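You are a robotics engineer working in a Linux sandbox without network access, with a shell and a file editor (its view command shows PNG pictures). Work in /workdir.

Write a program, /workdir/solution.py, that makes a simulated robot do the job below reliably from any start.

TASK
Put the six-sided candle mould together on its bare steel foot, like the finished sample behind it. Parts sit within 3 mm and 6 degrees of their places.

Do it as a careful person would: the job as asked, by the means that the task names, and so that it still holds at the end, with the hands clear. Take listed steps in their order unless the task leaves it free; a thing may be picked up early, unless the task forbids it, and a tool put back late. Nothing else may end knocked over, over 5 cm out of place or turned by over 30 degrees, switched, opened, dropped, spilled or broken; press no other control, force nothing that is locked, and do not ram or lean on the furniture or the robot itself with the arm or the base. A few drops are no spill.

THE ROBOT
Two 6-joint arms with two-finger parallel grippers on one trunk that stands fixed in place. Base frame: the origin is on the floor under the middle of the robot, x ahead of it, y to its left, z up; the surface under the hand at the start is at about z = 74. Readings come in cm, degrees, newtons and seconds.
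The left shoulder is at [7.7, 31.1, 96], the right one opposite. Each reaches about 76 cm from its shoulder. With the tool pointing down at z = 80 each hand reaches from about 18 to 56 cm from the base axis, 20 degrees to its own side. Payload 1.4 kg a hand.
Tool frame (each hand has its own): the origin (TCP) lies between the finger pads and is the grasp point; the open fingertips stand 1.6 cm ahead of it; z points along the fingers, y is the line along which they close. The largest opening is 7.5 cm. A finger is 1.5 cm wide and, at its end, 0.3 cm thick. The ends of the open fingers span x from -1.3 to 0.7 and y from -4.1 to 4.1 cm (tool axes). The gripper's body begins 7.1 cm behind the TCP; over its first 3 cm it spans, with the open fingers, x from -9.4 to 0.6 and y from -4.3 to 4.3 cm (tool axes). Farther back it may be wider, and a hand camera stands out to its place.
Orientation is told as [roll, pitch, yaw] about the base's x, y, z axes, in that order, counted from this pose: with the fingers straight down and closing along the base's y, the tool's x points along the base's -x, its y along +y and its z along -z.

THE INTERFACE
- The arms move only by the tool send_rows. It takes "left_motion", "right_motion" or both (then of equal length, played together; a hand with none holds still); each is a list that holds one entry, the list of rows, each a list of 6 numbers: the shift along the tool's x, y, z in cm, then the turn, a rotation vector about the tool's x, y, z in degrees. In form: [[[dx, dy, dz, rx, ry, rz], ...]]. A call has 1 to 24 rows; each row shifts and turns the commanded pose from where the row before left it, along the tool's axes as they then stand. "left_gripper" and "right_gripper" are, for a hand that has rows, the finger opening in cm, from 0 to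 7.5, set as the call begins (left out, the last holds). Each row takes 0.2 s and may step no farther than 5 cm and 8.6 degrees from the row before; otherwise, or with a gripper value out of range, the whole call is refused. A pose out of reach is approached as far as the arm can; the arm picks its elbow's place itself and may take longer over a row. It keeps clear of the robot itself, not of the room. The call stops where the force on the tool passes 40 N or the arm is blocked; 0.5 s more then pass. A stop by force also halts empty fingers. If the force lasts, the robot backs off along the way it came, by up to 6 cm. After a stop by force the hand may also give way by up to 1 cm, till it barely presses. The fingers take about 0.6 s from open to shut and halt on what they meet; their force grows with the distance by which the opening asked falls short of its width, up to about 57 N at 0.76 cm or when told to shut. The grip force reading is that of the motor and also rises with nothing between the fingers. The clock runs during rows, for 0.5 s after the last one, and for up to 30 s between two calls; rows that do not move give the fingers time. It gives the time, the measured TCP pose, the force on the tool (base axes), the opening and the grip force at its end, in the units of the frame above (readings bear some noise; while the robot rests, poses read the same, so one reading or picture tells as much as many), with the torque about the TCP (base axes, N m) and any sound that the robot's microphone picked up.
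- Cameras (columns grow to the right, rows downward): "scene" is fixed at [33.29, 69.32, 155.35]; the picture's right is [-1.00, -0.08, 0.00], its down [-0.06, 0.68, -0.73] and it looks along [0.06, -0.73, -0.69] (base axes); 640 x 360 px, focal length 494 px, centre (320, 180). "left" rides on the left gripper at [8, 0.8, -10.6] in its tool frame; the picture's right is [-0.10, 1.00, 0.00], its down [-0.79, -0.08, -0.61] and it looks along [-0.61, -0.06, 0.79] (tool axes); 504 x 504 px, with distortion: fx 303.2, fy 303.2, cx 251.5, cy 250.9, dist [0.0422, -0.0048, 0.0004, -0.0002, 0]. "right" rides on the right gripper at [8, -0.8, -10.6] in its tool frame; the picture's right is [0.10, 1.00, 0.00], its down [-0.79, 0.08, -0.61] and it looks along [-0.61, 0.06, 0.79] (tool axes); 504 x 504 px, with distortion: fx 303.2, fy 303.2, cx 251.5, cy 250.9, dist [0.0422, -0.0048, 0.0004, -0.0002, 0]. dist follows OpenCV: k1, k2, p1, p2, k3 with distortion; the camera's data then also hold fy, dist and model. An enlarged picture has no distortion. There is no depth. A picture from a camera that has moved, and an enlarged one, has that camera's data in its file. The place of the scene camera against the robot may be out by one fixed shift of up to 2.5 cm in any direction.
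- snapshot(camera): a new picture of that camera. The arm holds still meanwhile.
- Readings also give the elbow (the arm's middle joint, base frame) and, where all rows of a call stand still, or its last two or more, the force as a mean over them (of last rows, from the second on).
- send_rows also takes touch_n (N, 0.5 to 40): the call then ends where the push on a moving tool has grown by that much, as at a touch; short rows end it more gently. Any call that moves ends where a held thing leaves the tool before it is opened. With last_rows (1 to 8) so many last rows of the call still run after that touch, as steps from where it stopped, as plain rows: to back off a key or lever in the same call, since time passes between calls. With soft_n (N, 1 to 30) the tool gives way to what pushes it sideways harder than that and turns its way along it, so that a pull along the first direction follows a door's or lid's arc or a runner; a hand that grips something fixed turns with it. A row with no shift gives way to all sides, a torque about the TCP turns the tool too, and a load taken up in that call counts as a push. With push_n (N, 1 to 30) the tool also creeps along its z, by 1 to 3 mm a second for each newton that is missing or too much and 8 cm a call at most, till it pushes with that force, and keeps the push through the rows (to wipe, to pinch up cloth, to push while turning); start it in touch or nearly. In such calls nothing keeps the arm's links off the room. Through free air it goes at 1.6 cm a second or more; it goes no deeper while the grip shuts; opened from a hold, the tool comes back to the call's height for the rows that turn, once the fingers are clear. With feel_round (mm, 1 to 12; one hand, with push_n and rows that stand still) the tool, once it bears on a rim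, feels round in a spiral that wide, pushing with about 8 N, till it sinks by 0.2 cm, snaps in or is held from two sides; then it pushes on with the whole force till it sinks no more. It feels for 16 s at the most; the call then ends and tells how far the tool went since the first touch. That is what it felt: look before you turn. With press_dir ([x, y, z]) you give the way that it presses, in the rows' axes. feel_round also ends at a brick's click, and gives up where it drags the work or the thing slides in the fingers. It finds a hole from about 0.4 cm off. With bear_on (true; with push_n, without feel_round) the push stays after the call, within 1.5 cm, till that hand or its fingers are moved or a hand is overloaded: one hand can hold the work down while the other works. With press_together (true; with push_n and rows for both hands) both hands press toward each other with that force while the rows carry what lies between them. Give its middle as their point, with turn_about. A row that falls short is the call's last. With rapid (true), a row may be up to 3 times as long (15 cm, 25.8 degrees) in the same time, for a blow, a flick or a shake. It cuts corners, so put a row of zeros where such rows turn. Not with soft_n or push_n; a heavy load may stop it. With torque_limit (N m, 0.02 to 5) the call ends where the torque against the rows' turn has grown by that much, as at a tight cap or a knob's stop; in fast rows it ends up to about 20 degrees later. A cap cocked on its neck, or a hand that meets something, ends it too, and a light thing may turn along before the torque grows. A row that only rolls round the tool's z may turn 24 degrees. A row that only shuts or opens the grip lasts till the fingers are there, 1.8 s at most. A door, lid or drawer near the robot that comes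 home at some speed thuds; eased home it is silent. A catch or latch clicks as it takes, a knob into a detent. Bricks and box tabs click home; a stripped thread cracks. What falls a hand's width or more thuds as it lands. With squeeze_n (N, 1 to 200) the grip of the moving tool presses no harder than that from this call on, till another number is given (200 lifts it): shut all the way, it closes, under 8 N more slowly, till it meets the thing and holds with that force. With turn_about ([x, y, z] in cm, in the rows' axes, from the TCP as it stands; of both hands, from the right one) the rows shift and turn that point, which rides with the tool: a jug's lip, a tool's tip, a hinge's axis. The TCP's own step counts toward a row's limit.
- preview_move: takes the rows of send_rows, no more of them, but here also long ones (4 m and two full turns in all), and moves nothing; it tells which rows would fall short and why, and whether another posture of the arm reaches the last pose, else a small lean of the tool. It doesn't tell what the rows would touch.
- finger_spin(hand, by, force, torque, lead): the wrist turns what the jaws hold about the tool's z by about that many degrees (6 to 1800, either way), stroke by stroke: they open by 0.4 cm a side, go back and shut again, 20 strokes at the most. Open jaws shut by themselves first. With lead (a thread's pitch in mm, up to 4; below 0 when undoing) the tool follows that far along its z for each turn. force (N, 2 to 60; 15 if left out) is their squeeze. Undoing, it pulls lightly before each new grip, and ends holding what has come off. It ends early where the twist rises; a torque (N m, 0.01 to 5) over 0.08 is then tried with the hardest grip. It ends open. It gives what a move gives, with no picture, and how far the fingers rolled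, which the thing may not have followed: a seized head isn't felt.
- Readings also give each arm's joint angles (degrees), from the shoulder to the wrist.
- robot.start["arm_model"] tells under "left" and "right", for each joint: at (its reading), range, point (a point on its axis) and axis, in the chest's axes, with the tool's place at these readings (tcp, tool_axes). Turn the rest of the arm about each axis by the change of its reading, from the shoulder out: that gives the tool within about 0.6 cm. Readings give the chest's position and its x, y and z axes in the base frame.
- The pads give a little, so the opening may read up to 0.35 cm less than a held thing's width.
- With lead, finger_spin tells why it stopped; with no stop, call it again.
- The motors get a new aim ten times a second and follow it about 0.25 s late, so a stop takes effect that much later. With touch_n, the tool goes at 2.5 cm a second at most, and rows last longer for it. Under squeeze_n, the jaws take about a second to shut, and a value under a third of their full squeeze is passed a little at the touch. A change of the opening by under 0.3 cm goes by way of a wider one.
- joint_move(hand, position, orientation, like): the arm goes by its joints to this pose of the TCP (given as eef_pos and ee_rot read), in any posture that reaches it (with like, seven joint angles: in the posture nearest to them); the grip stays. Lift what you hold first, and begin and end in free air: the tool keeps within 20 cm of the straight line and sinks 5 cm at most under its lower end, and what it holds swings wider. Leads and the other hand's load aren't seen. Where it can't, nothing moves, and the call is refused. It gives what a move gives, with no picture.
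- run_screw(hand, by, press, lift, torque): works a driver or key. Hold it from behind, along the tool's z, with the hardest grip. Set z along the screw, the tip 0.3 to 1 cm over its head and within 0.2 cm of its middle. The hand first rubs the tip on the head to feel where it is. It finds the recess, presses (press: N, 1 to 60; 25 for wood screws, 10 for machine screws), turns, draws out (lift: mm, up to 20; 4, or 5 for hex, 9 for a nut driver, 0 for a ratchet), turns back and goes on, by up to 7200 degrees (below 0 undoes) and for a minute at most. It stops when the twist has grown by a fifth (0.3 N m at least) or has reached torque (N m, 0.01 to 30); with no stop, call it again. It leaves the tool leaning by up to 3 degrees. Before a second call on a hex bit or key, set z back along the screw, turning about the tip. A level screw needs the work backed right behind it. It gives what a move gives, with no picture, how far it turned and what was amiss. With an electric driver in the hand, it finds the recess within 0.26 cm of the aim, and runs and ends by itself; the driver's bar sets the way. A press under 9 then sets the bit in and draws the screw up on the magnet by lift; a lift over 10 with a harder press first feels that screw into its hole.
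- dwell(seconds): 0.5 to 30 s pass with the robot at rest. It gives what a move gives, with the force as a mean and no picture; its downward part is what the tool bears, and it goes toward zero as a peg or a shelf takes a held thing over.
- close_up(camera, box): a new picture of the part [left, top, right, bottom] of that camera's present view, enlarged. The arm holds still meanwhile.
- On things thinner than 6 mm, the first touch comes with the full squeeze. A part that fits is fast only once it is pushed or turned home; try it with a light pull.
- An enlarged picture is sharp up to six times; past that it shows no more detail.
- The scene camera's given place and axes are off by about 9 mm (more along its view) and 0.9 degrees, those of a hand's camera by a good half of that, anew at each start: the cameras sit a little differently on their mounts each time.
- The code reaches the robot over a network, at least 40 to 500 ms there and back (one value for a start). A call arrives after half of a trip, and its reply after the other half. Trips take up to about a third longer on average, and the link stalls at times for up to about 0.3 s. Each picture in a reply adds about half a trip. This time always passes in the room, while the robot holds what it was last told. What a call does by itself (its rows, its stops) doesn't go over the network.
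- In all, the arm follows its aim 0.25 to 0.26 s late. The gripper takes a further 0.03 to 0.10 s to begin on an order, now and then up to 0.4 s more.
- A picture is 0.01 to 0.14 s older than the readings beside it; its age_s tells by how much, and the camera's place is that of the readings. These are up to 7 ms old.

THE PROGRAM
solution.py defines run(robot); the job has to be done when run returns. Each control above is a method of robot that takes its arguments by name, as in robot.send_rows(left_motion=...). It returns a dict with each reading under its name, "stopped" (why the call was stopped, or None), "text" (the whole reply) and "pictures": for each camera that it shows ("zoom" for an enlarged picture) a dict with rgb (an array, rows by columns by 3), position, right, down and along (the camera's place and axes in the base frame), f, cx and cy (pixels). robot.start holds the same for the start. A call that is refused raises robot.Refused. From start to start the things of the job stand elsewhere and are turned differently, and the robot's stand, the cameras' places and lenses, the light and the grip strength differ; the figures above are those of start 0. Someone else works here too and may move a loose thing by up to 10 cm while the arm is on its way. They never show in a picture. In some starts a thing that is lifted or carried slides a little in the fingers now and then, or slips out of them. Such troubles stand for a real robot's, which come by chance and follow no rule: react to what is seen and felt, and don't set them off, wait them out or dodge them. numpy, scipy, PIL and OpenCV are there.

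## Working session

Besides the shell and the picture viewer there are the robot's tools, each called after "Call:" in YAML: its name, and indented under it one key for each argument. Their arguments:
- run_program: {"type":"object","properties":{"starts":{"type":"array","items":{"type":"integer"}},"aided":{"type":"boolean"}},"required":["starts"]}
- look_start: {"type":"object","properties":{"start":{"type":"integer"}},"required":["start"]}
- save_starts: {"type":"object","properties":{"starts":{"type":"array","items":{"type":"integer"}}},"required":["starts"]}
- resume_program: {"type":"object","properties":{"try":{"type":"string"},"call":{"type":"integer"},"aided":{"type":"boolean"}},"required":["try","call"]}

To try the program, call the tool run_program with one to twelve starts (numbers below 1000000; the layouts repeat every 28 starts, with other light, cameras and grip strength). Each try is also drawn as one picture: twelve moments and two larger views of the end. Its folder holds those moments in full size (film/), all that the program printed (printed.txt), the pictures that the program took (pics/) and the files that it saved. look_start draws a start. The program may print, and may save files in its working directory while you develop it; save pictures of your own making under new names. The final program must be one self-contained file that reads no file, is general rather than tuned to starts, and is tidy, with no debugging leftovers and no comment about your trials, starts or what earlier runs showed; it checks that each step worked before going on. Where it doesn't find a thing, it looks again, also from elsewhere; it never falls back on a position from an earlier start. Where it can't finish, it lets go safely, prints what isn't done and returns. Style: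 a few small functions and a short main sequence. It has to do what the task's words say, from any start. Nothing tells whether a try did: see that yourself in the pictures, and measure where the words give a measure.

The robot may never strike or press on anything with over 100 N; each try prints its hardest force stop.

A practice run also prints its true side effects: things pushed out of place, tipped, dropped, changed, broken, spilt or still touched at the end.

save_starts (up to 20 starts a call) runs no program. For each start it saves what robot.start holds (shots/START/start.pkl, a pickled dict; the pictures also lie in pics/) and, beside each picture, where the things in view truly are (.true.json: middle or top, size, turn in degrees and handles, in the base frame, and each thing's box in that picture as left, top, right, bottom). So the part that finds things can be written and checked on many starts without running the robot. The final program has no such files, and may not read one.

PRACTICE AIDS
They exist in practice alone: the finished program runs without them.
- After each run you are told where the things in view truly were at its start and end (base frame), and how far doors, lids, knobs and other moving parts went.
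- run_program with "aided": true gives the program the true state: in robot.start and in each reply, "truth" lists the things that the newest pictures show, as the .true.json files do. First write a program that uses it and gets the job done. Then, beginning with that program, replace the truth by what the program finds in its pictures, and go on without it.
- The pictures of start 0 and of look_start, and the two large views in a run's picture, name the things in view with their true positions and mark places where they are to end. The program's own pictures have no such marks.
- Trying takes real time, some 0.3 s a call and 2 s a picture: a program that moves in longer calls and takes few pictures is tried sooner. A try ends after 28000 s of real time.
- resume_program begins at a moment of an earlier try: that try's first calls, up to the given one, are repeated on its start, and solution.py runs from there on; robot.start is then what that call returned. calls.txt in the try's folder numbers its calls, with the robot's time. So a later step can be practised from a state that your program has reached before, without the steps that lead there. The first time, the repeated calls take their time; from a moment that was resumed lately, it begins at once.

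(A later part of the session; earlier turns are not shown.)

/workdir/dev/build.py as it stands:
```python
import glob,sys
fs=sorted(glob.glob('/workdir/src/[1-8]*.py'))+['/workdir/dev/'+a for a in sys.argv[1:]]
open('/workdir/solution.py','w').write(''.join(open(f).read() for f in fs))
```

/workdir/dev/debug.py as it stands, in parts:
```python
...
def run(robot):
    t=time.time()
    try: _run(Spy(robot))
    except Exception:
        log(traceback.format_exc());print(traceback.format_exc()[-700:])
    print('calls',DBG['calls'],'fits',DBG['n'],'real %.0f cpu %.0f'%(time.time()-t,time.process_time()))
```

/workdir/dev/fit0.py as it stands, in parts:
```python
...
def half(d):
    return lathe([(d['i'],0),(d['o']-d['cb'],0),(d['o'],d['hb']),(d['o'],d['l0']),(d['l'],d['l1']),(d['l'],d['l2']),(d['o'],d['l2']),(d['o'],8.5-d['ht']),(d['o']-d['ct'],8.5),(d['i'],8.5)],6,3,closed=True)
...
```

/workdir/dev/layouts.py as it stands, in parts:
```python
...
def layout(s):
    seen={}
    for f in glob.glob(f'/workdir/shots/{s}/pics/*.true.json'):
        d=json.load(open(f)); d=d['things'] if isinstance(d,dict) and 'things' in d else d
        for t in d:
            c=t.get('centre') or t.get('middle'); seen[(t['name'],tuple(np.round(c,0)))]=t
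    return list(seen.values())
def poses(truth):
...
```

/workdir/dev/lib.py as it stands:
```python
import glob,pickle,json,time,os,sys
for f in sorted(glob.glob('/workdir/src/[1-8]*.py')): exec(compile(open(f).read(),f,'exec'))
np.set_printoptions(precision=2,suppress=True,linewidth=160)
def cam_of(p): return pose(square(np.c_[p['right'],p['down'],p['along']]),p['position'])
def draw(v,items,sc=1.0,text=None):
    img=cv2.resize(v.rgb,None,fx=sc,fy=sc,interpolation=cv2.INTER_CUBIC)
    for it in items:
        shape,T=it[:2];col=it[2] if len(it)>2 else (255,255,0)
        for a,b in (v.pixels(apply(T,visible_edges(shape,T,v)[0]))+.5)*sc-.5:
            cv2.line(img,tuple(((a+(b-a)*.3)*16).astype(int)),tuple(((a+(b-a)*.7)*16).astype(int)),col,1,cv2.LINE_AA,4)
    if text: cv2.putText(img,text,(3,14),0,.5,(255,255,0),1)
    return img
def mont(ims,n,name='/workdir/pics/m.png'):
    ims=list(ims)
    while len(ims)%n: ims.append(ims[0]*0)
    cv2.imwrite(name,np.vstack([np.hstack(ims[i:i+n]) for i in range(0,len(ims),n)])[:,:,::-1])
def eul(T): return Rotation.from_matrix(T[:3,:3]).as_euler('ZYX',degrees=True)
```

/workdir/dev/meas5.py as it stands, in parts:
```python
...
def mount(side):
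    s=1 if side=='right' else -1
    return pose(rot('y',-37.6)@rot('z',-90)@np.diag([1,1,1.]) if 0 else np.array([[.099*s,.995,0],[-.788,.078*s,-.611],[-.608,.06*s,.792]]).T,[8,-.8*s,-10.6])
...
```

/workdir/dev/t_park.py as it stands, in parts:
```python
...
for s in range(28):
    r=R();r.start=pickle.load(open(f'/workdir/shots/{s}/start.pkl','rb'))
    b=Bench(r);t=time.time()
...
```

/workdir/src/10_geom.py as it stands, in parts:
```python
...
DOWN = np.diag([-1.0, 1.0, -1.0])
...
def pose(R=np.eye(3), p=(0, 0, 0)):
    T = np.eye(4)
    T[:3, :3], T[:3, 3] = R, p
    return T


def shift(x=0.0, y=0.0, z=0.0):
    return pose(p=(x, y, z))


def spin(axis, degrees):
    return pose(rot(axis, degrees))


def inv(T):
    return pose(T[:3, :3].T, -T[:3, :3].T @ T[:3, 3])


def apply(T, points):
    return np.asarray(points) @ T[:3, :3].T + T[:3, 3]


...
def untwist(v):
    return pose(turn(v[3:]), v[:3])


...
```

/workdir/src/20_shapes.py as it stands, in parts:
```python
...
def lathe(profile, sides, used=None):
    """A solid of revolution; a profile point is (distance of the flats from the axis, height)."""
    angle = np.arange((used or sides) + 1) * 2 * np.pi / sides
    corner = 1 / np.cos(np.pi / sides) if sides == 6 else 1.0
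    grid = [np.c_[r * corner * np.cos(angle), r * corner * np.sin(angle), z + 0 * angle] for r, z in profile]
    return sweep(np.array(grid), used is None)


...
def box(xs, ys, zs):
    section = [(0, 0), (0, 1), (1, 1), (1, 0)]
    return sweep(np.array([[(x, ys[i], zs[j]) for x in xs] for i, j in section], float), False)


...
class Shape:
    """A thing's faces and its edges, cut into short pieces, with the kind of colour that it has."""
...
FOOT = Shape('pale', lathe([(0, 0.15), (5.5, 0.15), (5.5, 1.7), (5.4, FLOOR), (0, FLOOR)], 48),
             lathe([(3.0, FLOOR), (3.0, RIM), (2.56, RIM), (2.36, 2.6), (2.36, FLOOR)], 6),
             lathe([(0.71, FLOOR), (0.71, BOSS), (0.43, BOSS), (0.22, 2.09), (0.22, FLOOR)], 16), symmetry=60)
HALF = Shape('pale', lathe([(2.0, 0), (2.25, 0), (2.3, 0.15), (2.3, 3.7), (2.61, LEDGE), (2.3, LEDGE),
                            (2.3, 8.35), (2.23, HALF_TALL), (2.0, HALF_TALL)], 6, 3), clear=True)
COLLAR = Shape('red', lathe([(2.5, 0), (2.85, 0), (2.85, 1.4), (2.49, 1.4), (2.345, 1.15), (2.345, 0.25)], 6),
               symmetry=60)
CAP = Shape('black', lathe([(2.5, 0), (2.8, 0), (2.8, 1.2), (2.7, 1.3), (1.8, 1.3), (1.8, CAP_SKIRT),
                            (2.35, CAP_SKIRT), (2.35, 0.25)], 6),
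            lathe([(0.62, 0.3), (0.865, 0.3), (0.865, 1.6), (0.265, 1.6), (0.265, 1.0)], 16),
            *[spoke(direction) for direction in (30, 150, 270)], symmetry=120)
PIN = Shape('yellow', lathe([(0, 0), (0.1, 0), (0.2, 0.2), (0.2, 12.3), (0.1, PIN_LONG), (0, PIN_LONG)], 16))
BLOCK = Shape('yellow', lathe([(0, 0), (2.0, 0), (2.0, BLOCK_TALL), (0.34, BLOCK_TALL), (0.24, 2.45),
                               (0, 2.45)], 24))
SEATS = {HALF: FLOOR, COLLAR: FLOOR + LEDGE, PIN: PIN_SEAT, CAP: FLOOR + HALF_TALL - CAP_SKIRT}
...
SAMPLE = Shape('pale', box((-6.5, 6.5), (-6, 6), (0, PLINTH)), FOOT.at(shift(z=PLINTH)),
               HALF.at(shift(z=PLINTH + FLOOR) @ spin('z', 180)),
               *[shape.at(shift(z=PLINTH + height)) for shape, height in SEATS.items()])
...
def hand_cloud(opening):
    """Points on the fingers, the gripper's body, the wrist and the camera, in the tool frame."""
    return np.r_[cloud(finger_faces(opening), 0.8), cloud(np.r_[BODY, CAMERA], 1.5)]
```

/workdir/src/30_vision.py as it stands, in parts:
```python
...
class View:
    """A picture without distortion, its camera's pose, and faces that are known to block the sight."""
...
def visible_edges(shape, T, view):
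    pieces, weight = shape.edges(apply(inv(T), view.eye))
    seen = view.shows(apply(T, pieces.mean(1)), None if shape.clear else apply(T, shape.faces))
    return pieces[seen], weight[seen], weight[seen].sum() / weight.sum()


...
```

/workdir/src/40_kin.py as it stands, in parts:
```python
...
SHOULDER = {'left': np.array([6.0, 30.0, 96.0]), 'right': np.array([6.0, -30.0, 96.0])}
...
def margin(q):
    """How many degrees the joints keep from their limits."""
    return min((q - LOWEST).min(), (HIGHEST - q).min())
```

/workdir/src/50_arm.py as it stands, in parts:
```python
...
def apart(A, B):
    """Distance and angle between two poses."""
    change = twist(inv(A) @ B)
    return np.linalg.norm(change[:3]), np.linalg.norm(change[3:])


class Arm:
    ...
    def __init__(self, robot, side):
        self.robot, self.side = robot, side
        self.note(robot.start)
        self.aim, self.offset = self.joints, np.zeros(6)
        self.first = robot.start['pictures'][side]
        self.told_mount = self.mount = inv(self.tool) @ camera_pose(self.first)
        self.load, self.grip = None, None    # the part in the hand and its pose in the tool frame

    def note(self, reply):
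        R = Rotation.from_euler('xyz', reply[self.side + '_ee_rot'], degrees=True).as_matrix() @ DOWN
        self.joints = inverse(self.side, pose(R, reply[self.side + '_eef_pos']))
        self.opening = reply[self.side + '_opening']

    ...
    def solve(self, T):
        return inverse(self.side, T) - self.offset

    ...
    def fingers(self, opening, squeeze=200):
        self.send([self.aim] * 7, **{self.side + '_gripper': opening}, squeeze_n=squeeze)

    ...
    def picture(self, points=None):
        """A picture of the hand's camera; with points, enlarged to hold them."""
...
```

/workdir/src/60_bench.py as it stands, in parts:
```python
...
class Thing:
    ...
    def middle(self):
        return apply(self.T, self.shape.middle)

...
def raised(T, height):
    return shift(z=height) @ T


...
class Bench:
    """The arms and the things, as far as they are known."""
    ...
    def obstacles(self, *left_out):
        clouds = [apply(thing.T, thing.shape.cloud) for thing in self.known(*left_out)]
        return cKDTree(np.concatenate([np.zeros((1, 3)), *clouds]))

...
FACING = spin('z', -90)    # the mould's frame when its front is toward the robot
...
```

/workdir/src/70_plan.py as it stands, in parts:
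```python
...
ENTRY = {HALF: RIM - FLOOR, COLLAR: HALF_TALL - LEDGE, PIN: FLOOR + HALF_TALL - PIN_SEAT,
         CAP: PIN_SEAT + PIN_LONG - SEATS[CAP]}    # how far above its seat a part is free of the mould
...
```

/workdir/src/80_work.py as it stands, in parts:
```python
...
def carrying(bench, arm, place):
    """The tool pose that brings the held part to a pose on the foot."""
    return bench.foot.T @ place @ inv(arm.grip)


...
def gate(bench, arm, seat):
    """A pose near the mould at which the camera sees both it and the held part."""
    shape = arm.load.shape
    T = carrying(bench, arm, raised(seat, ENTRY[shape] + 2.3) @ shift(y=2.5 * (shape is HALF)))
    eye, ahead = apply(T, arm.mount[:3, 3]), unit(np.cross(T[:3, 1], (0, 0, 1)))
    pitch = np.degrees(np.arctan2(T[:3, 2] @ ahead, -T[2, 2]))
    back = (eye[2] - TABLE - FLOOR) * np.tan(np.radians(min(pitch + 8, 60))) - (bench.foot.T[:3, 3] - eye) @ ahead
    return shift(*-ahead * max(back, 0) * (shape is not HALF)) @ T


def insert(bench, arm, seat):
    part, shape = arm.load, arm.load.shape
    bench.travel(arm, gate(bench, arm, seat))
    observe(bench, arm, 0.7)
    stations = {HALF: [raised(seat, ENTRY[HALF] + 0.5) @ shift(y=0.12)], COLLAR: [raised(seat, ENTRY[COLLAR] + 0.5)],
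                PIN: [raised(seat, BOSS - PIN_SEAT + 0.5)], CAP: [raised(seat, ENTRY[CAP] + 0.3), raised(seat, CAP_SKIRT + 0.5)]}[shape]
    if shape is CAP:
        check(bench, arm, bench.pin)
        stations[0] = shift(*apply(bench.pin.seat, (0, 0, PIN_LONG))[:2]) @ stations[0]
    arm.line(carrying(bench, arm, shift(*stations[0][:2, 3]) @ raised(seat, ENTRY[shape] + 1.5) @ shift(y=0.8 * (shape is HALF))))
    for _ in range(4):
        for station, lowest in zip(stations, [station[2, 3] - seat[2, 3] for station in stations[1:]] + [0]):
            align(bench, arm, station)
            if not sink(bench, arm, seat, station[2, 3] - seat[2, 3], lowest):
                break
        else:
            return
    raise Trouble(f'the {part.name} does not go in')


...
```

Call:
run_program:
  starts: [0,10,6,13]
  aided: true

```text
start 0: the program ran to its end; ended at 482 s after 238 calls; force stops 0; side effects: none; picture: runs/016_start0/film.png
truly, at the start (base frame, cm): brass wick pin middle [60.6, -5.2, 80.7], turned -117.0 degrees; clear mould half middle [44.6, 14.8, 78.2], turned -85.0 degrees; clear mould half middle [51.6, 16.7, 78.2], turned 137.0 degrees; red collar middle [42.7, -8.9, 74.7], turned 35.0 degrees; black centring cap middle [58.2, -21.0, 74.8], turned -71.0 degrees; short amber wall middle [30.7, 63.0, 77.0], turned -90.0 degrees; short amber wall middle [34.9, 63.0, 77.0], turned -90.0 degrees; long amber wall middle [39.1, 63.0, 77.0], turned -90.0 degrees; glass dome middle [52.0, -40.0, 83.1], turned -90.0 degrees; wall rest middle [37.0, 63.0, 74.9], turned -90.0 degrees; long amber wall middle [43.3, 63.0, 77.0], turned -90.0 degrees; mould foot middle [50.0, 4.0, 75.4], turned -90.0 degrees; green stem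 holder middle [39.0, -46.0, 75.6], turned -90.0 degrees; pin block middle [60.7, -5.3, 75.3], turned -117.0 degrees; finished sample middle [67.5, 6.0, 81.9], turned -90.0 degrees
truly, at the end (base frame, cm): brass wick pin middle [50.0, 4.0, 80.6], turned -107.0 degrees; clear mould half middle [51.3, 4.0, 80.0], turned -90.0 degrees; clear mould half middle [48.7, 4.0, 80.0], turned 90.0 degrees; red collar middle [50.0, 4.0, 80.5], turned 30.0 degrees; black centring cap middle [50.0, 4.0, 84.2], turned -90.0 degrees; glass dome middle [52.0, -40.0, 83.1], turned -90.0 degrees; green stem holder middle [39.0, -46.0, 75.6], turned -90.0 degrees; mould foot middle [50.0, 4.0, 75.4], turned -90.0 degrees
calls 238 fits 183 real 590 cpu 48

start 10: the program ran to its end; ended at 117 s after 53 calls; force stops 0; side effects: pm half is still touched; picture: runs/016_start10/film.png
truly, at the start (base frame, cm): brass wick pin middle [55.1, -8.7, 80.7], turned -62.0 degrees; clear mould half middle [43.5, 20.1, 78.2], turned -1.0 degrees; clear mould half middle [55.8, 15.5, 78.2], turned 26.0 degrees; red collar middle [44.7, -6.7, 74.7], turned 84.0 degrees; black centring cap middle [46.4, -20.6, 74.8], turned -59.0 degrees; short amber wall middle [35.7, 63.0, 77.0], turned -90.0 degrees; short amber wall middle [39.9, 63.0, 77.0], turned -90.0 degrees; pin block middle [55.3, -8.7, 75.3], turned -62.0 degrees; long amber wall middle [44.1, 63.0, 77.0], turned -90.0 degrees; wall rest middle [42.0, 63.0, 74.9], turned -90.0 degrees; long amber wall middle [48.3, 63.0, 77.0], turned -90.0 degrees; mould foot middle [55.0, 4.0, 75.4], turned -90.0 degrees; glass dome middle [57.0, -40.0, 83.1], turned -90.0 degrees; green stem holder middle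 [44.0, -46.0, 75.6], turned -90.0 degrees
truly, at the end (base frame, cm): brass wick pin middle [55.1, -8.7, 80.7], turned -62.0 degrees; clear mould half middle [43.6, 20.1, 81.2], turned -1.0 degrees; clear mould half middle [55.8, 15.5, 78.2], turned 26.0 degrees; red collar middle [44.7, -6.7, 74.7], turned 84.0 degrees; black centring cap middle [46.4, -20.6, 74.8], turned -59.0 degrees; mould foot middle [55.0, 4.0, 75.4], turned -90.0 degrees; pin block middle [55.3, -8.7, 75.3], turned -62.0 degrees; finished sample middle [72.5, 6.0, 81.9], turned -90.0 degrees; glass dome middle [57.0, -40.0, 83.1], turned -90.0 degrees; short amber wall middle [39.9, 63.0, 77.0], turned -90.0 degrees; long amber wall middle [44.1, 63.0, 77.0], turned -90.0 degrees; short amber wall middle [35.7, 63.0, 77.0], turned -90.0 degrees; long amber wall middle [48.3, 63.0, 77.0], turned -90.0 degrees; wall rest middle [42.0, 63.0, 74.9], turned -90.0 degrees
        ~~~~^^^^^^^^^^^^
  File "solution.py", line 1078, in run
    install(bench, next_move(bench))
    ~~~~~~~^^^^^^^^^^^^^^^^^^^^^^^^^
  File "solution.py", line 1052, in install
    insert(bench, arm, move.target)
    ~~~~~~^^^^^^^^^^^^^^^^^^^^^^^^^
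  File "solution.py", line 1116, in g
    try: r=f(*a,**k)
           ~^^^^^^^^
  File "solution.py", line 1019, in insert
    bench.travel(arm, gate(bench, arm, seat))
    ~~~~~~~~~~~~^^^^^^^^^^^^^^^^^^^^^^^^^^^^^
  File "solution.py", line 1116, in g
    try: r=f(*a,**k)
           ~^^^^^^^^
  File "solution.py", line 664, in travel
    raise Trouble(f'the {arm.side} arm has no clear way')
<run_path>.Trouble: the left arm has no clear way

calls 53 fits 67 real 144 cpu 26

start 6: the program ran to its end; ended at 98 s after 45 calls; force stops 0; side effects: pm half is still touched; picture: runs/016_start6/film.png
truly, at the start (base frame, cm): brass wick pin middle [59.7, -20.7, 80.7], turned -100.0 degrees; clear mould half middle [43.4, 1.3, 78.2], turned 48.0 degrees; clear mould half middle [42.0, -8.8, 78.2], turned 31.0 degrees; red collar middle [54.1, -32.0, 74.7], turned -164.0 degrees; black centring cap middle [44.3, -26.6, 74.8], turned 55.0 degrees; mould foot middle [55.0, -6.0, 75.4], turned -90.0 degrees; pin block middle [59.8, -20.8, 75.3], turned -100.0 degrees; glass dome middle [57.0, -50.0, 83.1], turned -90.0 degrees; green stem holder middle [44.0, -56.0, 75.6], turned -90.0 degrees
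truly, at the end (base frame, cm): brass wick pin middle [59.7, -20.7, 80.7], turned -100.0 degrees; clear mould half middle [43.4, 1.3, 78.2], turned 48.0 degrees; clear mould half middle [41.6, -8.9, 81.1], turned 31.0 degrees; red collar middle [54.1, -32.0, 74.7], turned -164.0 degrees; black centring cap middle [44.3, -26.6, 74.8], turned 55.0 degrees; mould foot middle [55.0, -6.0, 75.4], turned -90.0 degrees; pin block middle [59.8, -20.8, 75.3], turned -100.0 degrees; finished sample middle [72.5, -4.0, 81.9], turned -90.0 degrees; glass dome middle [57.0, -50.0, 83.1], turned -90.0 degrees; wall rest middle [42.0, 53.0, 74.9], turned -90.0 degrees
       ~~~~^^^^^^^^^^^^
  File "solution.py", line 1078, in run
    install(bench, next_move(bench))
    ~~~~~~~^^^^^^^^^^^^^^^^^^^^^^^^^
  File "solution.py", line 1052, in install
    insert(bench, arm, move.target)
    ~~~~~~^^^^^^^^^^^^^^^^^^^^^^^^^
  File "solution.py", line 1116, in g
    try: r=f(*a,**k)
           ~^^^^^^^^
  File "solution.py", line 1019, in insert
    bench.travel(arm, gate(bench, arm, seat))
    ~~~~~~~~~~~~^^^^^^^^^^^^^^^^^^^^^^^^^^^^^
  File "solution.py", line 1116, in g
    try: r=f(*a,**k)
           ~^^^^^^^^
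  File "solution.py", line 664, in travel
    raise Trouble(f'the {arm.side} arm has no clear way')
<run_path>.Trouble: the right arm has no clear way

calls 45 fits 55 real 119 cpu 21

start 13: the program ran to its end; ended at 107 s after 55 calls; force stops 0; side effects: pm half is still touched; picture: runs/016_start13/film.png
truly, at the start (base frame, cm): brass wick pin middle [58.6, -2.9, 80.7], turned -108.0 degrees; clear mould half middle [52.8, 27.5, 78.2], turned 66.0 degrees; clear mould half middle [42.2, 29.1, 78.2], turned 63.0 degrees; red collar middle [43.7, 19.2, 74.7], turned -179.0 degrees; black centring cap middle [47.7, -6.1, 74.8], turned 129.0 degrees; green stem holder middle [39.0, -41.0, 75.6], turned -90.0 degrees; glass dome middle [52.0, -35.0, 83.1], turned -90.0 degrees; walnut base middle [50.0, -55.0, 75.3], turned -90.0 degrees; mould foot middle [50.0, 9.0, 75.4], turned -90.0 degrees; short stem middle [51.0, -68.5, 77.1], turned -90.0 degrees; leaflet middle [68.4, -58.0, 88.8], turned -90.0 degrees; finished sample middle [67.5, 11.0, 81.9], turned -90.0 degrees
truly, at the end (base frame, cm): brass wick pin middle [58.6, -2.9, 80.7], turned -108.0 degrees; clear mould half middle [52.8, 27.5, 78.2], turned 66.0 degrees; clear mould half middle [42.0, 29.2, 81.3], turned 63.0 degrees; red collar middle [43.7, 19.2, 74.7], turned -179.0 degrees; black centring cap middle [47.7, -6.1, 74.8], turned 129.0 degrees; mould foot middle [50.0, 9.0, 75.4], turned -90.0 degrees; finished sample middle [67.5, 11.0, 81.9], turned -90.0 degrees; glass dome middle [52.0, -35.0, 83.1], turned -90.0 degrees; pin block middle [58.7, -3.0, 75.3], turned -108.0 degrees; long amber wall middle [39.1, 68.0, 77.0], turned -90.0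 degrees; long amber wall middle [43.3, 68.0, 77.0], turned -90.0 degrees; short amber wall middle [34.9, 68.0, 77.0], turned -90.0 degrees; wall rest middle [37.0, 68.0, 74.9], turned -90.0 degrees; short amber wall middle [30.7, 68.0, 77.0], turned -90.0 degrees
        ~~~~^^^^^^^^^^^^
  File "solution.py", line 1078, in run
    install(bench, next_move(bench))
    ~~~~~~~^^^^^^^^^^^^^^^^^^^^^^^^^
  File "solution.py", line 1052, in install
    insert(bench, arm, move.target)
    ~~~~~~^^^^^^^^^^^^^^^^^^^^^^^^^
  File "solution.py", line 1116, in g
    try: r=f(*a,**k)
           ~^^^^^^^^
  File "solution.py", line 1019, in insert
    bench.travel(arm, gate(bench, arm, seat))
    ~~~~~~~~~~~~^^^^^^^^^^^^^^^^^^^^^^^^^^^^^
  File "solution.py", line 1116, in g
    try: r=f(*a,**k)
           ~^^^^^^^^
  File "solution.py", line 664, in travel
    raise Trouble(f'the {arm.side} arm has no clear way')
<run_path>.Trouble: the left arm has no clear way

calls 55 fits 69 real 139 cpu 27
```

```bash
cd /workdir; for s in 10 6 13; do echo == $s; cut -c1-190 runs/016_start$s/trace.txt | grep -A30 '< next_move' | grep -v '> line\|> settle\|> fingers\|< line\|< settle\|File\|\^\^' | head -24; done; cat dev/layouts.py dev/t_reach.py | head -80
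```

```text
== 10
  40   79.4 < next_move second half left cost 1.3 final True q=[-19.  27. 106.  43. -19. -78.] pitch 22
  40   79.4 > pick  left second half 
  41   87.4  < fingers 2.38
  41   87.4  > travel  left [41.5  15.84 90.71]
  43   92.9  fit#64 half m=0.80 d=[ 0.03  0.09  0.07  0.29  0.06 -0.04] at=[43.32 18.93 74.  ] tilt=0.6 vis=[1.0] 0.1s
  43   92.9  > travel  left [41.29 19.55 86.96]
  47  101.6  fit#65 half m=0.71 d=[ 0.08  0.02  0.01  0.01 -0.02  0.1 ] at=[43.41 18.94 74.01] tilt=0.6 vis=[0.95] 0.1s
  49  106.8  fit#66 half m=0.71 d=[ 0.02 -0.03 -0.   -0.   -0.02 -0.05] at=[43.42 18.91 74.01] tilt=0.6 vis=[0.96] 0.1s
  51  110.4  fit#67 half m=0.70 d=[-0.02  0.04 -0.08  0.01  0.08  0.04] at=[43.4  18.96 73.93] tilt=0.6 vis=[0.94] 0.1s
  52  113.6  < fingers 0.2
  53  116.4 < pick opening 0.2
  53  116.4 > insert  left [0.  0.  1.8]
  53  116.4  > travel  left [57.95  6.   88.14]
  53  116.4   ! travel Trouble('the left arm has no clear way')
  53  116.4  ! insert Trouble('the left arm has no clear way')
  53  116.4 Traceback (most recent call last):
    try: _run(Spy(robot))
== 6
  34   57.9 < next_move second half right cost 3.3 final True q=[ 20.  27. 109.  30. -35. -68.] pitch 36
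  34   57.9 > pick  right second half 
  35   74.4  < fingers 2.42
  35   74.4  > travel  right [ 42.42 -16.29  88.88]
  37   79.5  fit#53 half m=0.85 d=[-0.21  0.5   0.05  0.31  0.06  0.34] at=[ 42.8  -10.48  74.07] tilt=0.2 vis=[1.0] 0.1s
  37   79.5  > travel  right [ 40.68 -11.05  86.96]
  41   88.0  fit#54 half m=0.71 d=[-0.01  0.01 -0.01  0.03 -0.01 -0.01] at=[ 42.78 -10.47  74.06] tilt=0.3 vis=[0.98] 0.1s
  43   91.6  fit#55 half m=0.75 d=[-0.02 -0.03 -0.03  0.04  0.03  0.02] at=[ 42.78 -10.51  74.03] tilt=0.3 vis=[0.95] 0.1s
  44   95.0  < fingers 0.24
  45   97.6 < pick opening 0.24
  45   97.6 > insert  right [0.  0.  1.8]
  45   97.6  > travel  right [58.84 -4.64 87.78]
  45   97.6   ! travel Trouble('the right arm has no clear way')
  45   97.6  ! insert Trouble('the right arm has no clear way')
  45   97.6 Traceback (most recent call last):
    try: _run(Spy(robot))
    install(bench, next_move(bench))
== 13
  40   70.0 < next_move first half left cost 1.7 final True q=[ -1.  22. 112.  37. -13. -65.] pitch 15
  40   70.0 > pick  left first half 
  41   76.8  < fingers 2.38
  41   76.8  > travel  left [40.7  28.12 89.58]
  43   81.3  fit#65 half m=0.69 d=[ 0.36  0.12 -0.13 -0.07 -0.16  0.14] at=[42.46 29.59 73.89] tilt=0.6 vis=[1.0] 0.1s
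  43   81.3  > travel  left [40.36 30.05 86.83]
  47   89.0  fit#66 half m=0.71 d=[-0.15 -0.04  0.03  0.05 -0.03 -0.28] at=[42.42 29.43 73.92] tilt=0.6 vis=[0.96] 0.1s
  49   93.7  fit#67 half m=0.70 d=[-0.04 -0.03 -0.01 -0.01 -0.01 -0.08] at=[42.43 29.38 73.91] tilt=0.6 vis=[0.96] 0.1s
  51   98.4  fit#68 half m=0.73 d=[0.01 0.01 0.01 0.   0.03 0.08] at=[42.42 29.39 73.92] tilt=0.6 vis=[0.94] 0.1s
  53  101.5  fit#69 half m=0.68 d=[ 0.02  0.05 -0.08  0.04 -0.02  0.1 ] at=[42.39 29.44 73.84] tilt=0.6 vis=[0.91] 0.1s
  54  104.4  < fingers 0.2
  55  107.0 < pick opening 0.2
  55  107.0 > insert  left [0.  0.  1.8]
  55  107.0  > travel  left [54.14 10.05 88.11]
  55  107.0   ! travel Trouble('the left arm has no clear way')
  55  107.0  ! insert Trouble('the left arm has no clear way')
  55  107.0 Traceback (most recent call last):
from lib import *
def layout(s):
    seen={}
    for f in glob.glob(f'/workdir/shots/{s}/pics/*.true.json'):
        d=json.load(open(f)); d=d['things'] if isinstance(d,dict) and 'things' in d else d
        for t in d:
            c=t.get('centre') or t.get('middle'); seen[(t['name'],tuple(np.round(c,0)))]=t
    return list(seen.values())
def poses(truth):
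    out={}
    for t in truth:
        c=t.get('centre');n=t['name']
        R=rot('z',t.get('yaw',0))
        if 'half' in n: out['half1' if 'half0' in out else 'half0']=pose(R,np.r_[c[:2],t['foot_top_z'][0]]-R@[0,1.3,0])
        for k in ('foot','collar','cap','wick pin','sample','block','dome'):
            if k in n: out[k.split()[-1]]=pose(R,np.r_[c[:2],t['foot_top_z'][0]])
    return out
if __name__=='__main__':
    print(open(glob.glob('/workdir/shots/0/pics/*.true.json')[0]).read()[:600])
    for s in range(28): print(s,list(poses(layout(s))))
from layouts import *
def reach_in(pitch, depth, centred=None):
    plate = np.array([(0.65,0,-3.0),(0.65,0,1.6),(-0.5,0,1.6),(-1.29,0,0.83),(-2.18,0,-0.31)])
    pts=apply(tool_pose(0,pitch,(0,0,0)),np.concatenate([np.linspace(a,b,30) for a,b in itertools.pairwise(plate)]))
    low=pts[:,2].min();x=pts[pts[:,2]<=low+(centred or depth),0]
    return tool_pose(0,pitch,(-(x.min()+x.max())/2,0,-low-depth))
P=(0,8,15,22,29,36)
GR={HALF:[(p,spin('z',a)@shift(0,2.15,8.5)@spin('z',f)@reach_in(p,1.15)) for a in(-60,0,60) for f in (0,180) for p in P+(43,50)],
 COLLAR:[(p,spin('z',a)@shift(0,0,1.4)@reach_in(p,1.15)) for a in range(0,360,60) for p in P],
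 CAP:[(p,spin('z',a)@shift(0,0,1.3)@reach_in(p,1.05)) for a in range(0,360,60) for p in P],
 PIN:[(p,spin('z',a)@shift(0,0,12.5)@reach_in(p,2.2,.7)) for a in range(0,360,20) for p in P+(43,50)]}
OP={HALF:2.4,COLLAR:7.5,CAP:7.5,PIN:3}
SH={'half0':HALF,'half1':HALF,'collar':COLLAR,'cap':CAP,'pin':PIN,'foot':FOOT,'block':BLOCK,'sample':SAMPLE}
def cost(side,T,op,tree,up):
    qs=[inverse(side,shift(0,0,h)@T) for h in (0,up)]
    m=min(map(margin,qs))
    if m<4: return np.inf,m,0
    c=tree.query(apply(T,hand_cloud(op)),distance_upper_bound=5)[0].min()
    if c<.5: return np.inf,m,c
    return (max(0,14-m)/8)**2+max(0,2-c)**2+(qs[0][5]/70)**2,m,min(c,5)
for s in range(28):
    W=poses(layout(s));F=W['foot']
    W['sample']=shift(F[0,3]+17.5,F[1,3]+2,74);W['block']=shift(*W['pin'][:2,3],74)
    def plan(n,goals,placed):
        sh=SH[n];best=(np.inf,)
        ob=np.concatenate([apply(placed.get(k,W[k]),SH[k].cloud) for k in SH if k!=n])
        tree=cKDTree(ob);tree2=cKDTree(np.concatenate([apply(placed.get(k,W[k]),SH[k].cloud) for k in SH if k!=n and k not in placed]))
        for side in SHOULDER:
            for p,G in GR[sh]:
                a=cost(side,W[n]@G,OP[sh],tree,{HALF:6,PIN:11,COLLAR:11,CAP:14}[sh])
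                if a[0]==np.inf: continue
                for g in goals:
                    b=cost(side,g@G,OP[sh],tree2,{HALF:6,PIN:11,COLLAR:6,CAP:5}[sh])
                    c=a[0]+b[0]+((p-15)/20)**2
                    if c<best[0]: best=(c,side[0],p,min(a[1],b[1]),min(a[2],b[2]))
        return best
    fm=lambda b:'  ---- none ---- ' if b[0]==np.inf else '%4.1f %s p%2d m%2d c%.1f'%b
    H=[F@shift(0,0,FLOOR)@spin('z',a) for a in (0,180)]
    out=[fm(plan(n,[g],{})) for n in('half0','half1') for g in H]
    pl={'half0':H[0],'half1':H[1]}
    out.append(fm(plan('collar',[F@shift(0,0,5.8)@spin('z',a) for a in range(0,360,60)],pl)));pl['collar']=F@shift(0,0,5.8)
    out.append(fm(plan('pin',[F@shift(0,0,.8)@spin('z',a) for a in range(0,360,20)],pl)));pl['pin']=F@shift(0,0,.8)
    out.append(fm(plan('cap',[F@shift(0,0,9.4)@spin('z',a) for a in range(0,360,120)],pl)))
    print('%2d'%s,' | '.join(out))
```

```bash
cd /workdir; cat > dev/mock.py <<'E'
"""Kinematic dry run: perfect arms, truth-based vision."""
import sys
from layouts import *
import layouts, lib
G=lib.__dict__
SH={'half0':HALF,'half1':HALF,'collar':COLLAR,'cap':CAP,'pin':PIN,'foot':FOOT,'block':BLOCK,'sample':SAMPLE}
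DOME=Shape('pale',lathe([(0,0),(5.9,0),(5.9,18.3),(0,18.3)],16))
WALL=Shape('pale',box((25,26),(-40,40),(0,40)))
class World:
    def __init__(w,s):
        W=poses(layout(s));F=W['foot']=shift(*W['foot'][:2,3],74)@FACING
        W['sample']=shift(F[0,3]+17.5,F[1,3]+2,74)@FACING;W['block']=shift(*W['pin'][:2,3],74);W.pop('dome',None)
        w.W=W;w.fixed=np.r_[apply(shift(F[0,3]+2,F[1,3]-44,74),DOME.cloud),apply(shift(F[0,3],F[1,3],74),WALL.cloud)]
        w.ftree=cKDTree(w.fixed)
        w.start=pickle.load(open(f'/workdir/shots/{s}/start.pkl','rb'))
        w.T={k:pose(Rotation.from_euler('xyz',w.start[k+'_ee_rot'],degrees=True).as_matrix()@DOWN,w.start[k+'_eef_pos']) for k in SHOULDER}
        w.mount={k:inv(w.T[k])@cam_of(w.start['pictures'][k]) for k in SHOULDER}
        w.op={k:7.5 for k in SHOULDER};w.held={k:None for k in SHOULDER};w.calls=0;w.near={};w.hook=None
    class Refused(Exception): pass
    def reply(w,stopped=None):
        r={'stopped':stopped,'text':''}
        for k in SHOULDER:
            r[k+'_eef_pos']=w.T[k][:3,3].copy();r[k+'_ee_rot']=Rotation.from_matrix(w.T[k][:3,:3]@DOWN).as_euler('xyz',degrees=True);r[k+'_opening']=w.op[k]
        return r
    def send_rows(w,**k):
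        w.calls+=1
        side='left' if 'left_motion' in k else 'right'
        g=k.get(side+'_gripper')
        if g is not None:
            if g>w.op[side]: w.held[side]=None
            was=w.op[side];w.op[side]=g
            if g==0:
                for n in('half0','half1','collar','cap','pin'):
                    p=apply(inv(w.T[side])@w.W[n],SH[n].cloud);p=p[(abs(p[:,0]+.2)<1)&(p[:,2]<1.7)&(p[:,2]>-1)&(abs(p[:,1])<was/2)]
                    if len(p): w.held[side]=(n,inv(w.T[side])@w.W[n]);w.op[side]=max(.2,min(np.ptp(p[:,1]),5.7)-.1)
        for row in k[side+'_motion'][0]:
            assert np.linalg.norm(row[:3])<=5 and np.linalg.norm(row[3:])<=8.6
            w.T[side]=w.T[side]@untwist(np.array(row))
            if w.held[side]: w.W[w.held[side][0]]=w.T[side]@w.held[side][1]
            p=apply(w.T[side],hand_cloud(round(w.op[side])))
            for n,d in (('fixed',w.ftree.query(p,distance_upper_bound=9)[0].min()),('table',p[:,2].min()-74),('arms',np.linalg.norm(w.T['left'][:3,3]-w.T['right'][:3,3]))): w.near[n]=min(w.near.get(n,99),round(float(d),1))
            if w.hook and w.hook(w,side): return w.reply('the held thing left the tool')
        return w.reply()
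    def pic(w,camera):
        w.calls+=1;C=w.T[camera]@w.mount[camera];p=dict(w.start['pictures'][camera])
        p.update(position=C[:3,3],right=C[:3,0],down=C[:3,1],along=C[:3,2]);return p
    def snapshot(w,camera): return {'pictures':{camera:w.pic(camera)}}
    def close_up(w,camera,box): return {'pictures':{'zoom':w.pic(camera)}}
    def like(w,shape):
        if shape not in SH.values(): return [(FOOT,w.W['foot'])] if shape.paint=='pale' else []
        return [(shape,w.W[n]) for n in SH if SH[n] is shape]
def patch(w):
    def vinit(self,picture,camera,blockers=np.zeros((0,4,3))):
        self.camera,self.blockers,self.f=camera,blockers,picture['f'];self.centre=np.array([251.,251]);self.size=np.array([504,504])
    View.__init__=vinit
    def fit(shape,guess,views,slack,lean,swing=None,tries=0):
        if shape.paint=='black' and shape is not CAP: return guess,.9
        for sh,T in w.like(shape):
            opts=[T@spin('z',a) for a in range(0,360,5 if sh in(PIN,BLOCK) else sh.symmetry)]
            if sh in(PIN,COLLAR): opts+=[U@shift(*sh.middle)@spin('x',180)@shift(*-sh.middle) for U in opts]
            T=min(opts,key=lambda U:apart(U,guess)[1]);c=shift(*shape.middle);d,a=apart(T@c,guess@c)
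            vis=max(visible_edges(shape,T,v)[2] for v in views)
            if d<3*slack+.3 and a<3*max(lean,swing or 0)+8:
                if vis>.1:
                    w.vis=min(getattr(w,'vis',1),round(float(vis),2));return T,.8
                print('   hidden',[n for n in SH if SH[n] is shape],vis)
        return guess,.05
    def search(shape,view,stances,centre,reach,step=.4,keep=4):
        return [(.5,T) for sh,T in w.like(shape) if abs(T[:2,3]-centre[:2]).max()<reach+1 and visible_edges(shape,T,view)[2]>.5
                and any(abs(S[2,2]-T[2,2])<.2 and abs(S[2,3]-T[2,3])<1 for S in stances)]
    G.update(fit=fit,search=search,painted=lambda *a:1)
def judge(w):
    F=inv(w.W['foot']);bad=[]
    for n in('half0','half1','collar','cap','pin'):
        T=F@w.W[n]
        if np.linalg.norm(apply(T,SH[n].middle*(0,0,1))-(0,0,SEATS[SH[n]]+SH[n].middle[2]))>.3 or abs(T[2,2])<.99: bad.append(n)
    return bad
if __name__=='__main__':
    import traceback
    for s in map(int,sys.argv[1:] or range(28)):
        w=World(s);patch(w);t=time.time()
        try: G['run'](w)
        except Exception as e:
            print('  ',repr(e),[f.name for f in traceback.extract_tb(e.__traceback__)][2:])
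        print(s,'bad',judge(w),'calls',w.calls,w.near,'vis',w.vis,'%.0fs'%(time.time()-t),flush=True)
E
cd dev; export OMP_NUM_THREADS=1; (python mock.py 0 1 2 3 4 5 6 7 8 9 10 11 12 13 > /tmp/m1 2>&1 &  python mock.py 14 15 16 17 18 19 20 21 22 23 24 25 26 27 >/tmp/m2 2>&1; wait); cat /tmp/m1 /tmp/m2
```

```text
   Trouble('the first half does not sit in its place') ['install']
0 bad ['half0', 'half1', 'collar', 'cap', 'pin'] calls 63 {'fixed': 99, 'table': 6.4, 'arms': 28.0} vis 0.5 2s
   Trouble('the first half does not sit in its place') ['install']
1 bad ['half0', 'half1', 'collar', 'cap', 'pin'] calls 67 {'fixed': 99, 'table': 6.3, 'arms': 26.0} vis 0.5 2s
   Trouble('the second half does not sit in its place') ['install']
2 bad ['half0', 'half1', 'collar', 'cap', 'pin'] calls 67 {'fixed': 99, 'table': 6.6, 'arms': 25.8} vis 0.5 2s
   Trouble('the first half does not sit in its place') ['install']
3 bad ['half0', 'half1', 'collar', 'cap', 'pin'] calls 66 {'fixed': 99, 'table': 6.6, 'arms': 26.1} vis 0.5 2s
   Trouble('not found: sample') ['survey']
4 bad ['half0', 'half1', 'collar', 'cap', 'pin'] calls 55 {'fixed': 99, 'table': 19.1, 'arms': 26.6} vis 0.51 2s
   Trouble('not found: sample') ['survey']
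5 bad ['half0', 'half1', 'collar', 'cap', 'pin'] calls 49 {'fixed': 99, 'table': 19.1, 'arms': 22.7} vis 0.68 2s
   Trouble('the right arm has no clear way') ['install', 'insert', 'travel']
6 bad ['half0', 'half1', 'collar', 'cap', 'pin'] calls 51 {'fixed': 99, 'table': 6.4, 'arms': 27.0} vis 0.5 2s
   Trouble('not found: sample') ['survey']
7 bad ['half0', 'half1', 'collar', 'cap', 'pin'] calls 55 {'fixed': 99, 'table': 19.1, 'arms': 23.7} vis 0.68 2s
   Trouble('the first half does not sit in its place') ['install']
8 bad ['half0', 'half1', 'collar', 'cap', 'pin'] calls 63 {'fixed': 99, 'table': 6.5, 'arms': 28.0} vis 0.5 2s
   Trouble('not found: sample') ['survey']
9 bad ['half0', 'half1', 'collar', 'cap', 'pin'] calls 54 {'fixed': 99, 'table': 19.1, 'arms': 27.5} vis 0.65 2s
   Trouble('the left arm has no clear way') ['install', 'insert', 'travel']
10 bad ['half0', 'half1', 'collar', 'cap', 'pin'] calls 47 {'fixed': 99, 'table': 6.5, 'arms': 33.1} vis 0.5 2s
   Trouble('not found: sample') ['survey']
11 bad ['half0', 'half1', 'collar', 'cap', 'pin'] calls 54 {'fixed': 99, 'table': 19.1, 'arms': 27.5} vis 0.71 2s
   Trouble('the first half does not sit in its place') ['install']
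12 bad ['half0', 'half1', 'collar', 'cap', 'pin'] calls 66 {'fixed': 99, 'table': 6.3, 'arms': 26.4} vis 0.5 2s
   Trouble('the grip on the second half failed') ['install', 'pick']
13 bad ['half0', 'half1', 'collar', 'cap', 'pin'] calls 46 {'fixed': 99, 'table': 6.5, 'arms': 27.3} vis 0.5 2s
   Trouble('the left arm has no clear way') ['install', 'insert', 'travel']
14 bad ['half0', 'half1', 'collar', 'cap', 'pin'] calls 47 {'fixed': 99, 'table': 6.3, 'arms': 27.3} vis 0.5 2s
   Trouble('not found: sample') ['survey']
15 bad ['half0', 'half1', 'collar', 'cap', 'pin'] calls 50 {'fixed': 99, 'table': 19.1, 'arms': 22.7} vis 0.72 2s
   Trouble('not found: sample') ['survey']
16 bad ['half0', 'half1', 'collar', 'cap', 'pin'] calls 55 {'fixed': 99, 'table': 19.1, 'arms': 23.7} vis 0.71 2s
   Trouble('the grip on the first half failed') ['install', 'pick']
17 bad ['half0', 'half1', 'collar', 'cap', 'pin'] calls 46 {'fixed': 99, 'table': 6.4, 'arms': 27.7} vis 0.5 2s
   Trouble('the second half does not sit in its place') ['install']
18 bad ['half0', 'half1', 'collar', 'cap', 'pin'] calls 64 {'fixed': 99, 'table': 6.3, 'arms': 26.9} vis 0.5 2s
   Trouble('the second half does not sit in its place') ['install']
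19 bad ['half0', 'half1', 'collar', 'cap', 'pin'] calls 82 {'fixed': 99, 'table': 6.3, 'arms': 22.5} vis 0.5 3s
   Trouble('the first half does not sit in its place') ['install']
20 bad ['half0', 'half1', 'collar', 'cap', 'pin'] calls 64 {'fixed': 99, 'table': 6.3, 'arms': 29.4} vis 0.5 2s
   Trouble('the second half does not sit in its place') ['install']
21 bad ['half0', 'half1', 'collar', 'cap', 'pin'] calls 63 {'fixed': 6.4, 'table': 6.7, 'arms': 21.1} vis 0.5 2s
   Trouble('the first half does not sit in its place') ['install']
22 bad ['half0', 'half1', 'collar', 'cap', 'pin'] calls 63 {'fixed': 99, 'table': 6.4, 'arms': 28.0} vis 0.5 2s
   Trouble('the second half does not sit in its place') ['install']
23 bad ['half0', 'half1', 'collar', 'cap', 'pin'] calls 81 {'fixed': 99, 'table': 6.7, 'arms': 22.4} vis 0.5 3s
   Trouble('not found: sample') ['survey']
24 bad ['half0', 'half1', 'collar', 'cap', 'pin'] calls 54 {'fixed': 99, 'table': 19.1, 'arms': 26.8} vis 0.68 2s
   Trouble('the grip on the first half failed') ['install', 'pick']
25 bad ['half0', 'half1', 'collar', 'cap', 'pin'] calls 46 {'fixed': 99, 'table': 6.2, 'arms': 28.0} vis 0.5 2s
   Trouble('the right arm has no clear way') ['install', 'insert', 'travel']
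26 bad ['half0', 'half1', 'collar', 'cap', 'pin'] calls 50 {'fixed': 99, 'table': 6.3, 'arms': 27.0} vis 0.5 2s
   Trouble('the grip on the second half failed') ['install', 'pick']
27 bad ['half0', 'half1', 'collar', 'cap', 'pin'] calls 48 {'fixed': 99, 'table': 6.4, 'arms': 24.2} vis 0.5 2s
```

```bash
cd /workdir/dev; sed -i 's/visible_edges(shape,T,view)\[2\]>.5/visible_edges(shape,T,view)[2]>.3/; s/G.update(fit=fit,/G.update(FRICTION=np.zeros(6),fit=fit,/' mock.py; cat > t_gate.py <<'E'
from mock import *
_route=Bench.route
def route(self,arm,goal):
    r=_route(self,arm,goal)
    if r is None and arm.load:
        pts=np.r_[hand_cloud(round(arm.opening)),apply(arm.grip,arm.load.shape.cloud)]
        print('  noroute',arm.load.name,goal[:3,3],'q',arm.solve(goal).round(),'room',self.obstacles(arm.load).query(apply(goal,pts))[0].min().round(1),[margin(arm.solve(raised(goal,h))).round() for h in(0,2,4,8,14)],'from',arm.joints.round())
    return r
Bench.route=route
for s in (6,10,13,14,17,25,26,27):
    w=World(s);patch(w)
    try: G['run'](w)
    except Trouble as e: print(s,e)
E
python t_gate.py
```

```text
  noroute second half [58.1  -3.87 88.23] q [32. 73. 14. 74. 31. 57.] room 2.3 [np.float64(-6.0), np.float64(-6.0), np.float64(-6.0), np.float64(-6.0), np.float64(-6.0)] from [ 21.  24. 106.  37. -34. -66.]
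6 the right arm has no clear way
  noroute first half [58.16  6.1  88.28] q [-24.  72.  14.  72.   2.   5.] room 2.3 [np.float64(-6.0), np.float64(-6.0), np.float64(-6.0), np.float64(-6.0), np.float64(-6.0)] from [-20.  24. 103.  49. -22. -78.]
10 the left arm has no clear way
  noroute second half [54.65  9.47 88.28] q [-21.  71.  14.  87.  21.  68.] room 2.3 [np.float64(-6.0), np.float64(-6.0), np.float64(-6.0), np.float64(-7.0), np.float64(-12.0)] from [ -5.  18. 110.  43. -20. -66.]
13 the left arm has no clear way
  noroute second half [53.18  6.91 88.26] q [-26.  71.  14.  87. -12. -55.] room 2.3 [np.float64(-6.0), np.float64(-6.0), np.float64(-6.0), np.float64(-6.0), np.float64(-12.0)] from [-2. 46. 67. 59. 12. 55.]
14 the left arm has no clear way
  noroute first half [54.65  9.47 88.28] q [-21.  71.  14.  87.  21.  68.] room 2.3 [np.float64(-6.0), np.float64(-6.0), np.float64(-6.0), np.float64(-7.0), np.float64(-12.0)] from [-15.  25. 102.  33. -10. -25.]
17 the left arm has no clear way
  noroute first half [54.65  4.49 88.26] q [-24.  72.  14.  82.  26.  63.] room 2.3 [np.float64(-6.0), np.float64(-6.0), np.float64(-6.0), np.float64(-6.0), np.float64(-7.0)] from [-12.  41.  78.  34. -12. -23.]
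25 the left arm has no clear way
  noroute second half [58.1  -3.87 88.23] q [32. 73. 14. 74. 31. 57.] room 2.3 [np.float64(-6.0), np.float64(-6.0), np.float64(-6.0), np.float64(-6.0), np.float64(-6.0)] from [ 40.  44.  74.  49. -34. -66.]
26 the right arm has no clear way
  noroute second half [49.65  3.53 88.28] q [ 36.  72.  14.  81. -18. -52.] room 2.3 [np.float64(-6.0), np.float64(-6.0), np.float64(-6.0), np.float64(-6.0), np.float64(-6.0)] from [35. 28. 98. 34.  8. 20.]
27 the right arm has no clear way
```

```bash
cd /workdir; python - <<'E'
import re
p='src/80_work.py';s=open(p).read()
s=s.replace("""    T = carrying(bench, arm, raised(seat, ENTRY[shape] + 2.3) @ shift(y=2.5 * (shape is HALF)))""","""    beside = shape is HALF and any(half.seat is not None for half in bench.halves)
    T = carrying(bench, arm, raised(seat, ENTRY[shape] + 2.3) @ shift(y=2.5 * beside))""")
s=s.replace("""@ shift(y=0.8 * (shape is HALF))))""","""@ shift(y=0.8 * (shape is HALF and any(half.seat is not None for half in bench.halves)))))""")
open(p,'w').write(s)
E
cd dev;  export OMP_NUM_THREADS=1; (python mock.py 0 1 2 3 4 5 6 7 8 9 10 11 12 13 > /tmp/m1 2>&1 &  python mock.py 14 15 16 17 18 19 20 21 22 23 24 25 26 27 >/tmp/m2 2>&1; wait); cat /tmp/m1 /tmp/m2
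```

```text
0 bad [] calls 198 {'fixed': 0.1, 'table': 0.2, 'arms': 26.1} vis 0.12 7s
1 bad [] calls 198 {'fixed': 3.7, 'table': 0.2, 'arms': 25.7} vis 0.18 7s
2 bad [] calls 201 {'fixed': 8.5, 'table': 0.2, 'arms': 25.8} vis 0.18 7s
3 bad [] calls 200 {'fixed': 7.5, 'table': 0.2, 'arms': 25.7} vis 0.18 7s
4 bad [] calls 198 {'fixed': 8.5, 'table': 0.2, 'arms': 26.6} vis 0.14 7s
5 bad [] calls 198 {'fixed': 99, 'table': 0.2, 'arms': 18.3} vis 0.18 7s
6 bad [] calls 199 {'fixed': 5.3, 'table': 0.2, 'arms': 27.0} vis 0.14 7s
7 bad [] calls 197 {'fixed': 2.9, 'table': 0.2, 'arms': 23.7} vis 0.18 7s
8 bad [] calls 202 {'fixed': 8.2, 'table': 0.2, 'arms': 28.0} vis 0.12 7s
9 bad [] calls 199 {'fixed': 99, 'table': 0.2, 'arms': 22.9} vis 0.14 7s
10 bad [] calls 197 {'fixed': 7.0, 'table': 0.2, 'arms': 30.3} vis 0.12 7s
11 bad [] calls 200 {'fixed': 99, 'table': 0.2, 'arms': 26.1} vis 0.18 7s
12 bad [] calls 198 {'fixed': 99, 'table': 0.2, 'arms': 22.0} vis 0.18 7s
13 bad [] calls 200 {'fixed': 99, 'table': 0.2, 'arms': 27.3} vis 0.12 7s
14 bad [] calls 197 {'fixed': 3.7, 'table': 0.2, 'arms': 27.3} vis 0.12 7s
15 bad [] calls 197 {'fixed': 6.7, 'table': 0.2, 'arms': 22.7} vis 0.18 7s
16 bad [] calls 197 {'fixed': 7.1, 'table': 0.2, 'arms': 23.7} vis 0.18 7s
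17 bad [] calls 202 {'fixed': 99, 'table': 0.2, 'arms': 27.7} vis 0.12 7s
18 bad [] calls 198 {'fixed': 3.7, 'table': 0.2, 'arms': 26.9} vis 0.14 7s
19 bad [] calls 198 {'fixed': 8.9, 'table': 0.2, 'arms': 22.5} vis 0.18 7s
20 bad [] calls 198 {'fixed': 99, 'table': 0.2, 'arms': 29.4} vis 0.14 7s
21 bad [] calls 197 {'fixed': 5.8, 'table': 0.2, 'arms': 21.1} vis 0.18 7s
22 bad [] calls 199 {'fixed': 99, 'table': 0.2, 'arms': 26.5} vis 0.12 7s
23 bad [] calls 197 {'fixed': 3.5, 'table': 0.2, 'arms': 22.4} vis 0.14 7s
24 bad [] calls 198 {'fixed': 99, 'table': 0.2, 'arms': 24.8} vis 0.14 7s
25 bad [] calls 200 {'fixed': 99, 'table': 0.2, 'arms': 28.0} vis 0.12 7s
26 bad [] calls 203 {'fixed': 99, 'table': 0.2, 'arms': 27.0} vis 0.14 7s
27 bad [] calls 201 {'fixed': 7.7, 'table': 0.2, 'arms': 24.2} vis 0.14 7s
```

```bash
cd /workdir; sed -i "s/print(traceback.format_exc()\[-700:\])/print(traceback.format_exc()[-120:])/" dev/debug.py; python dev/build.py debug.py
```

```text
(no output)
```

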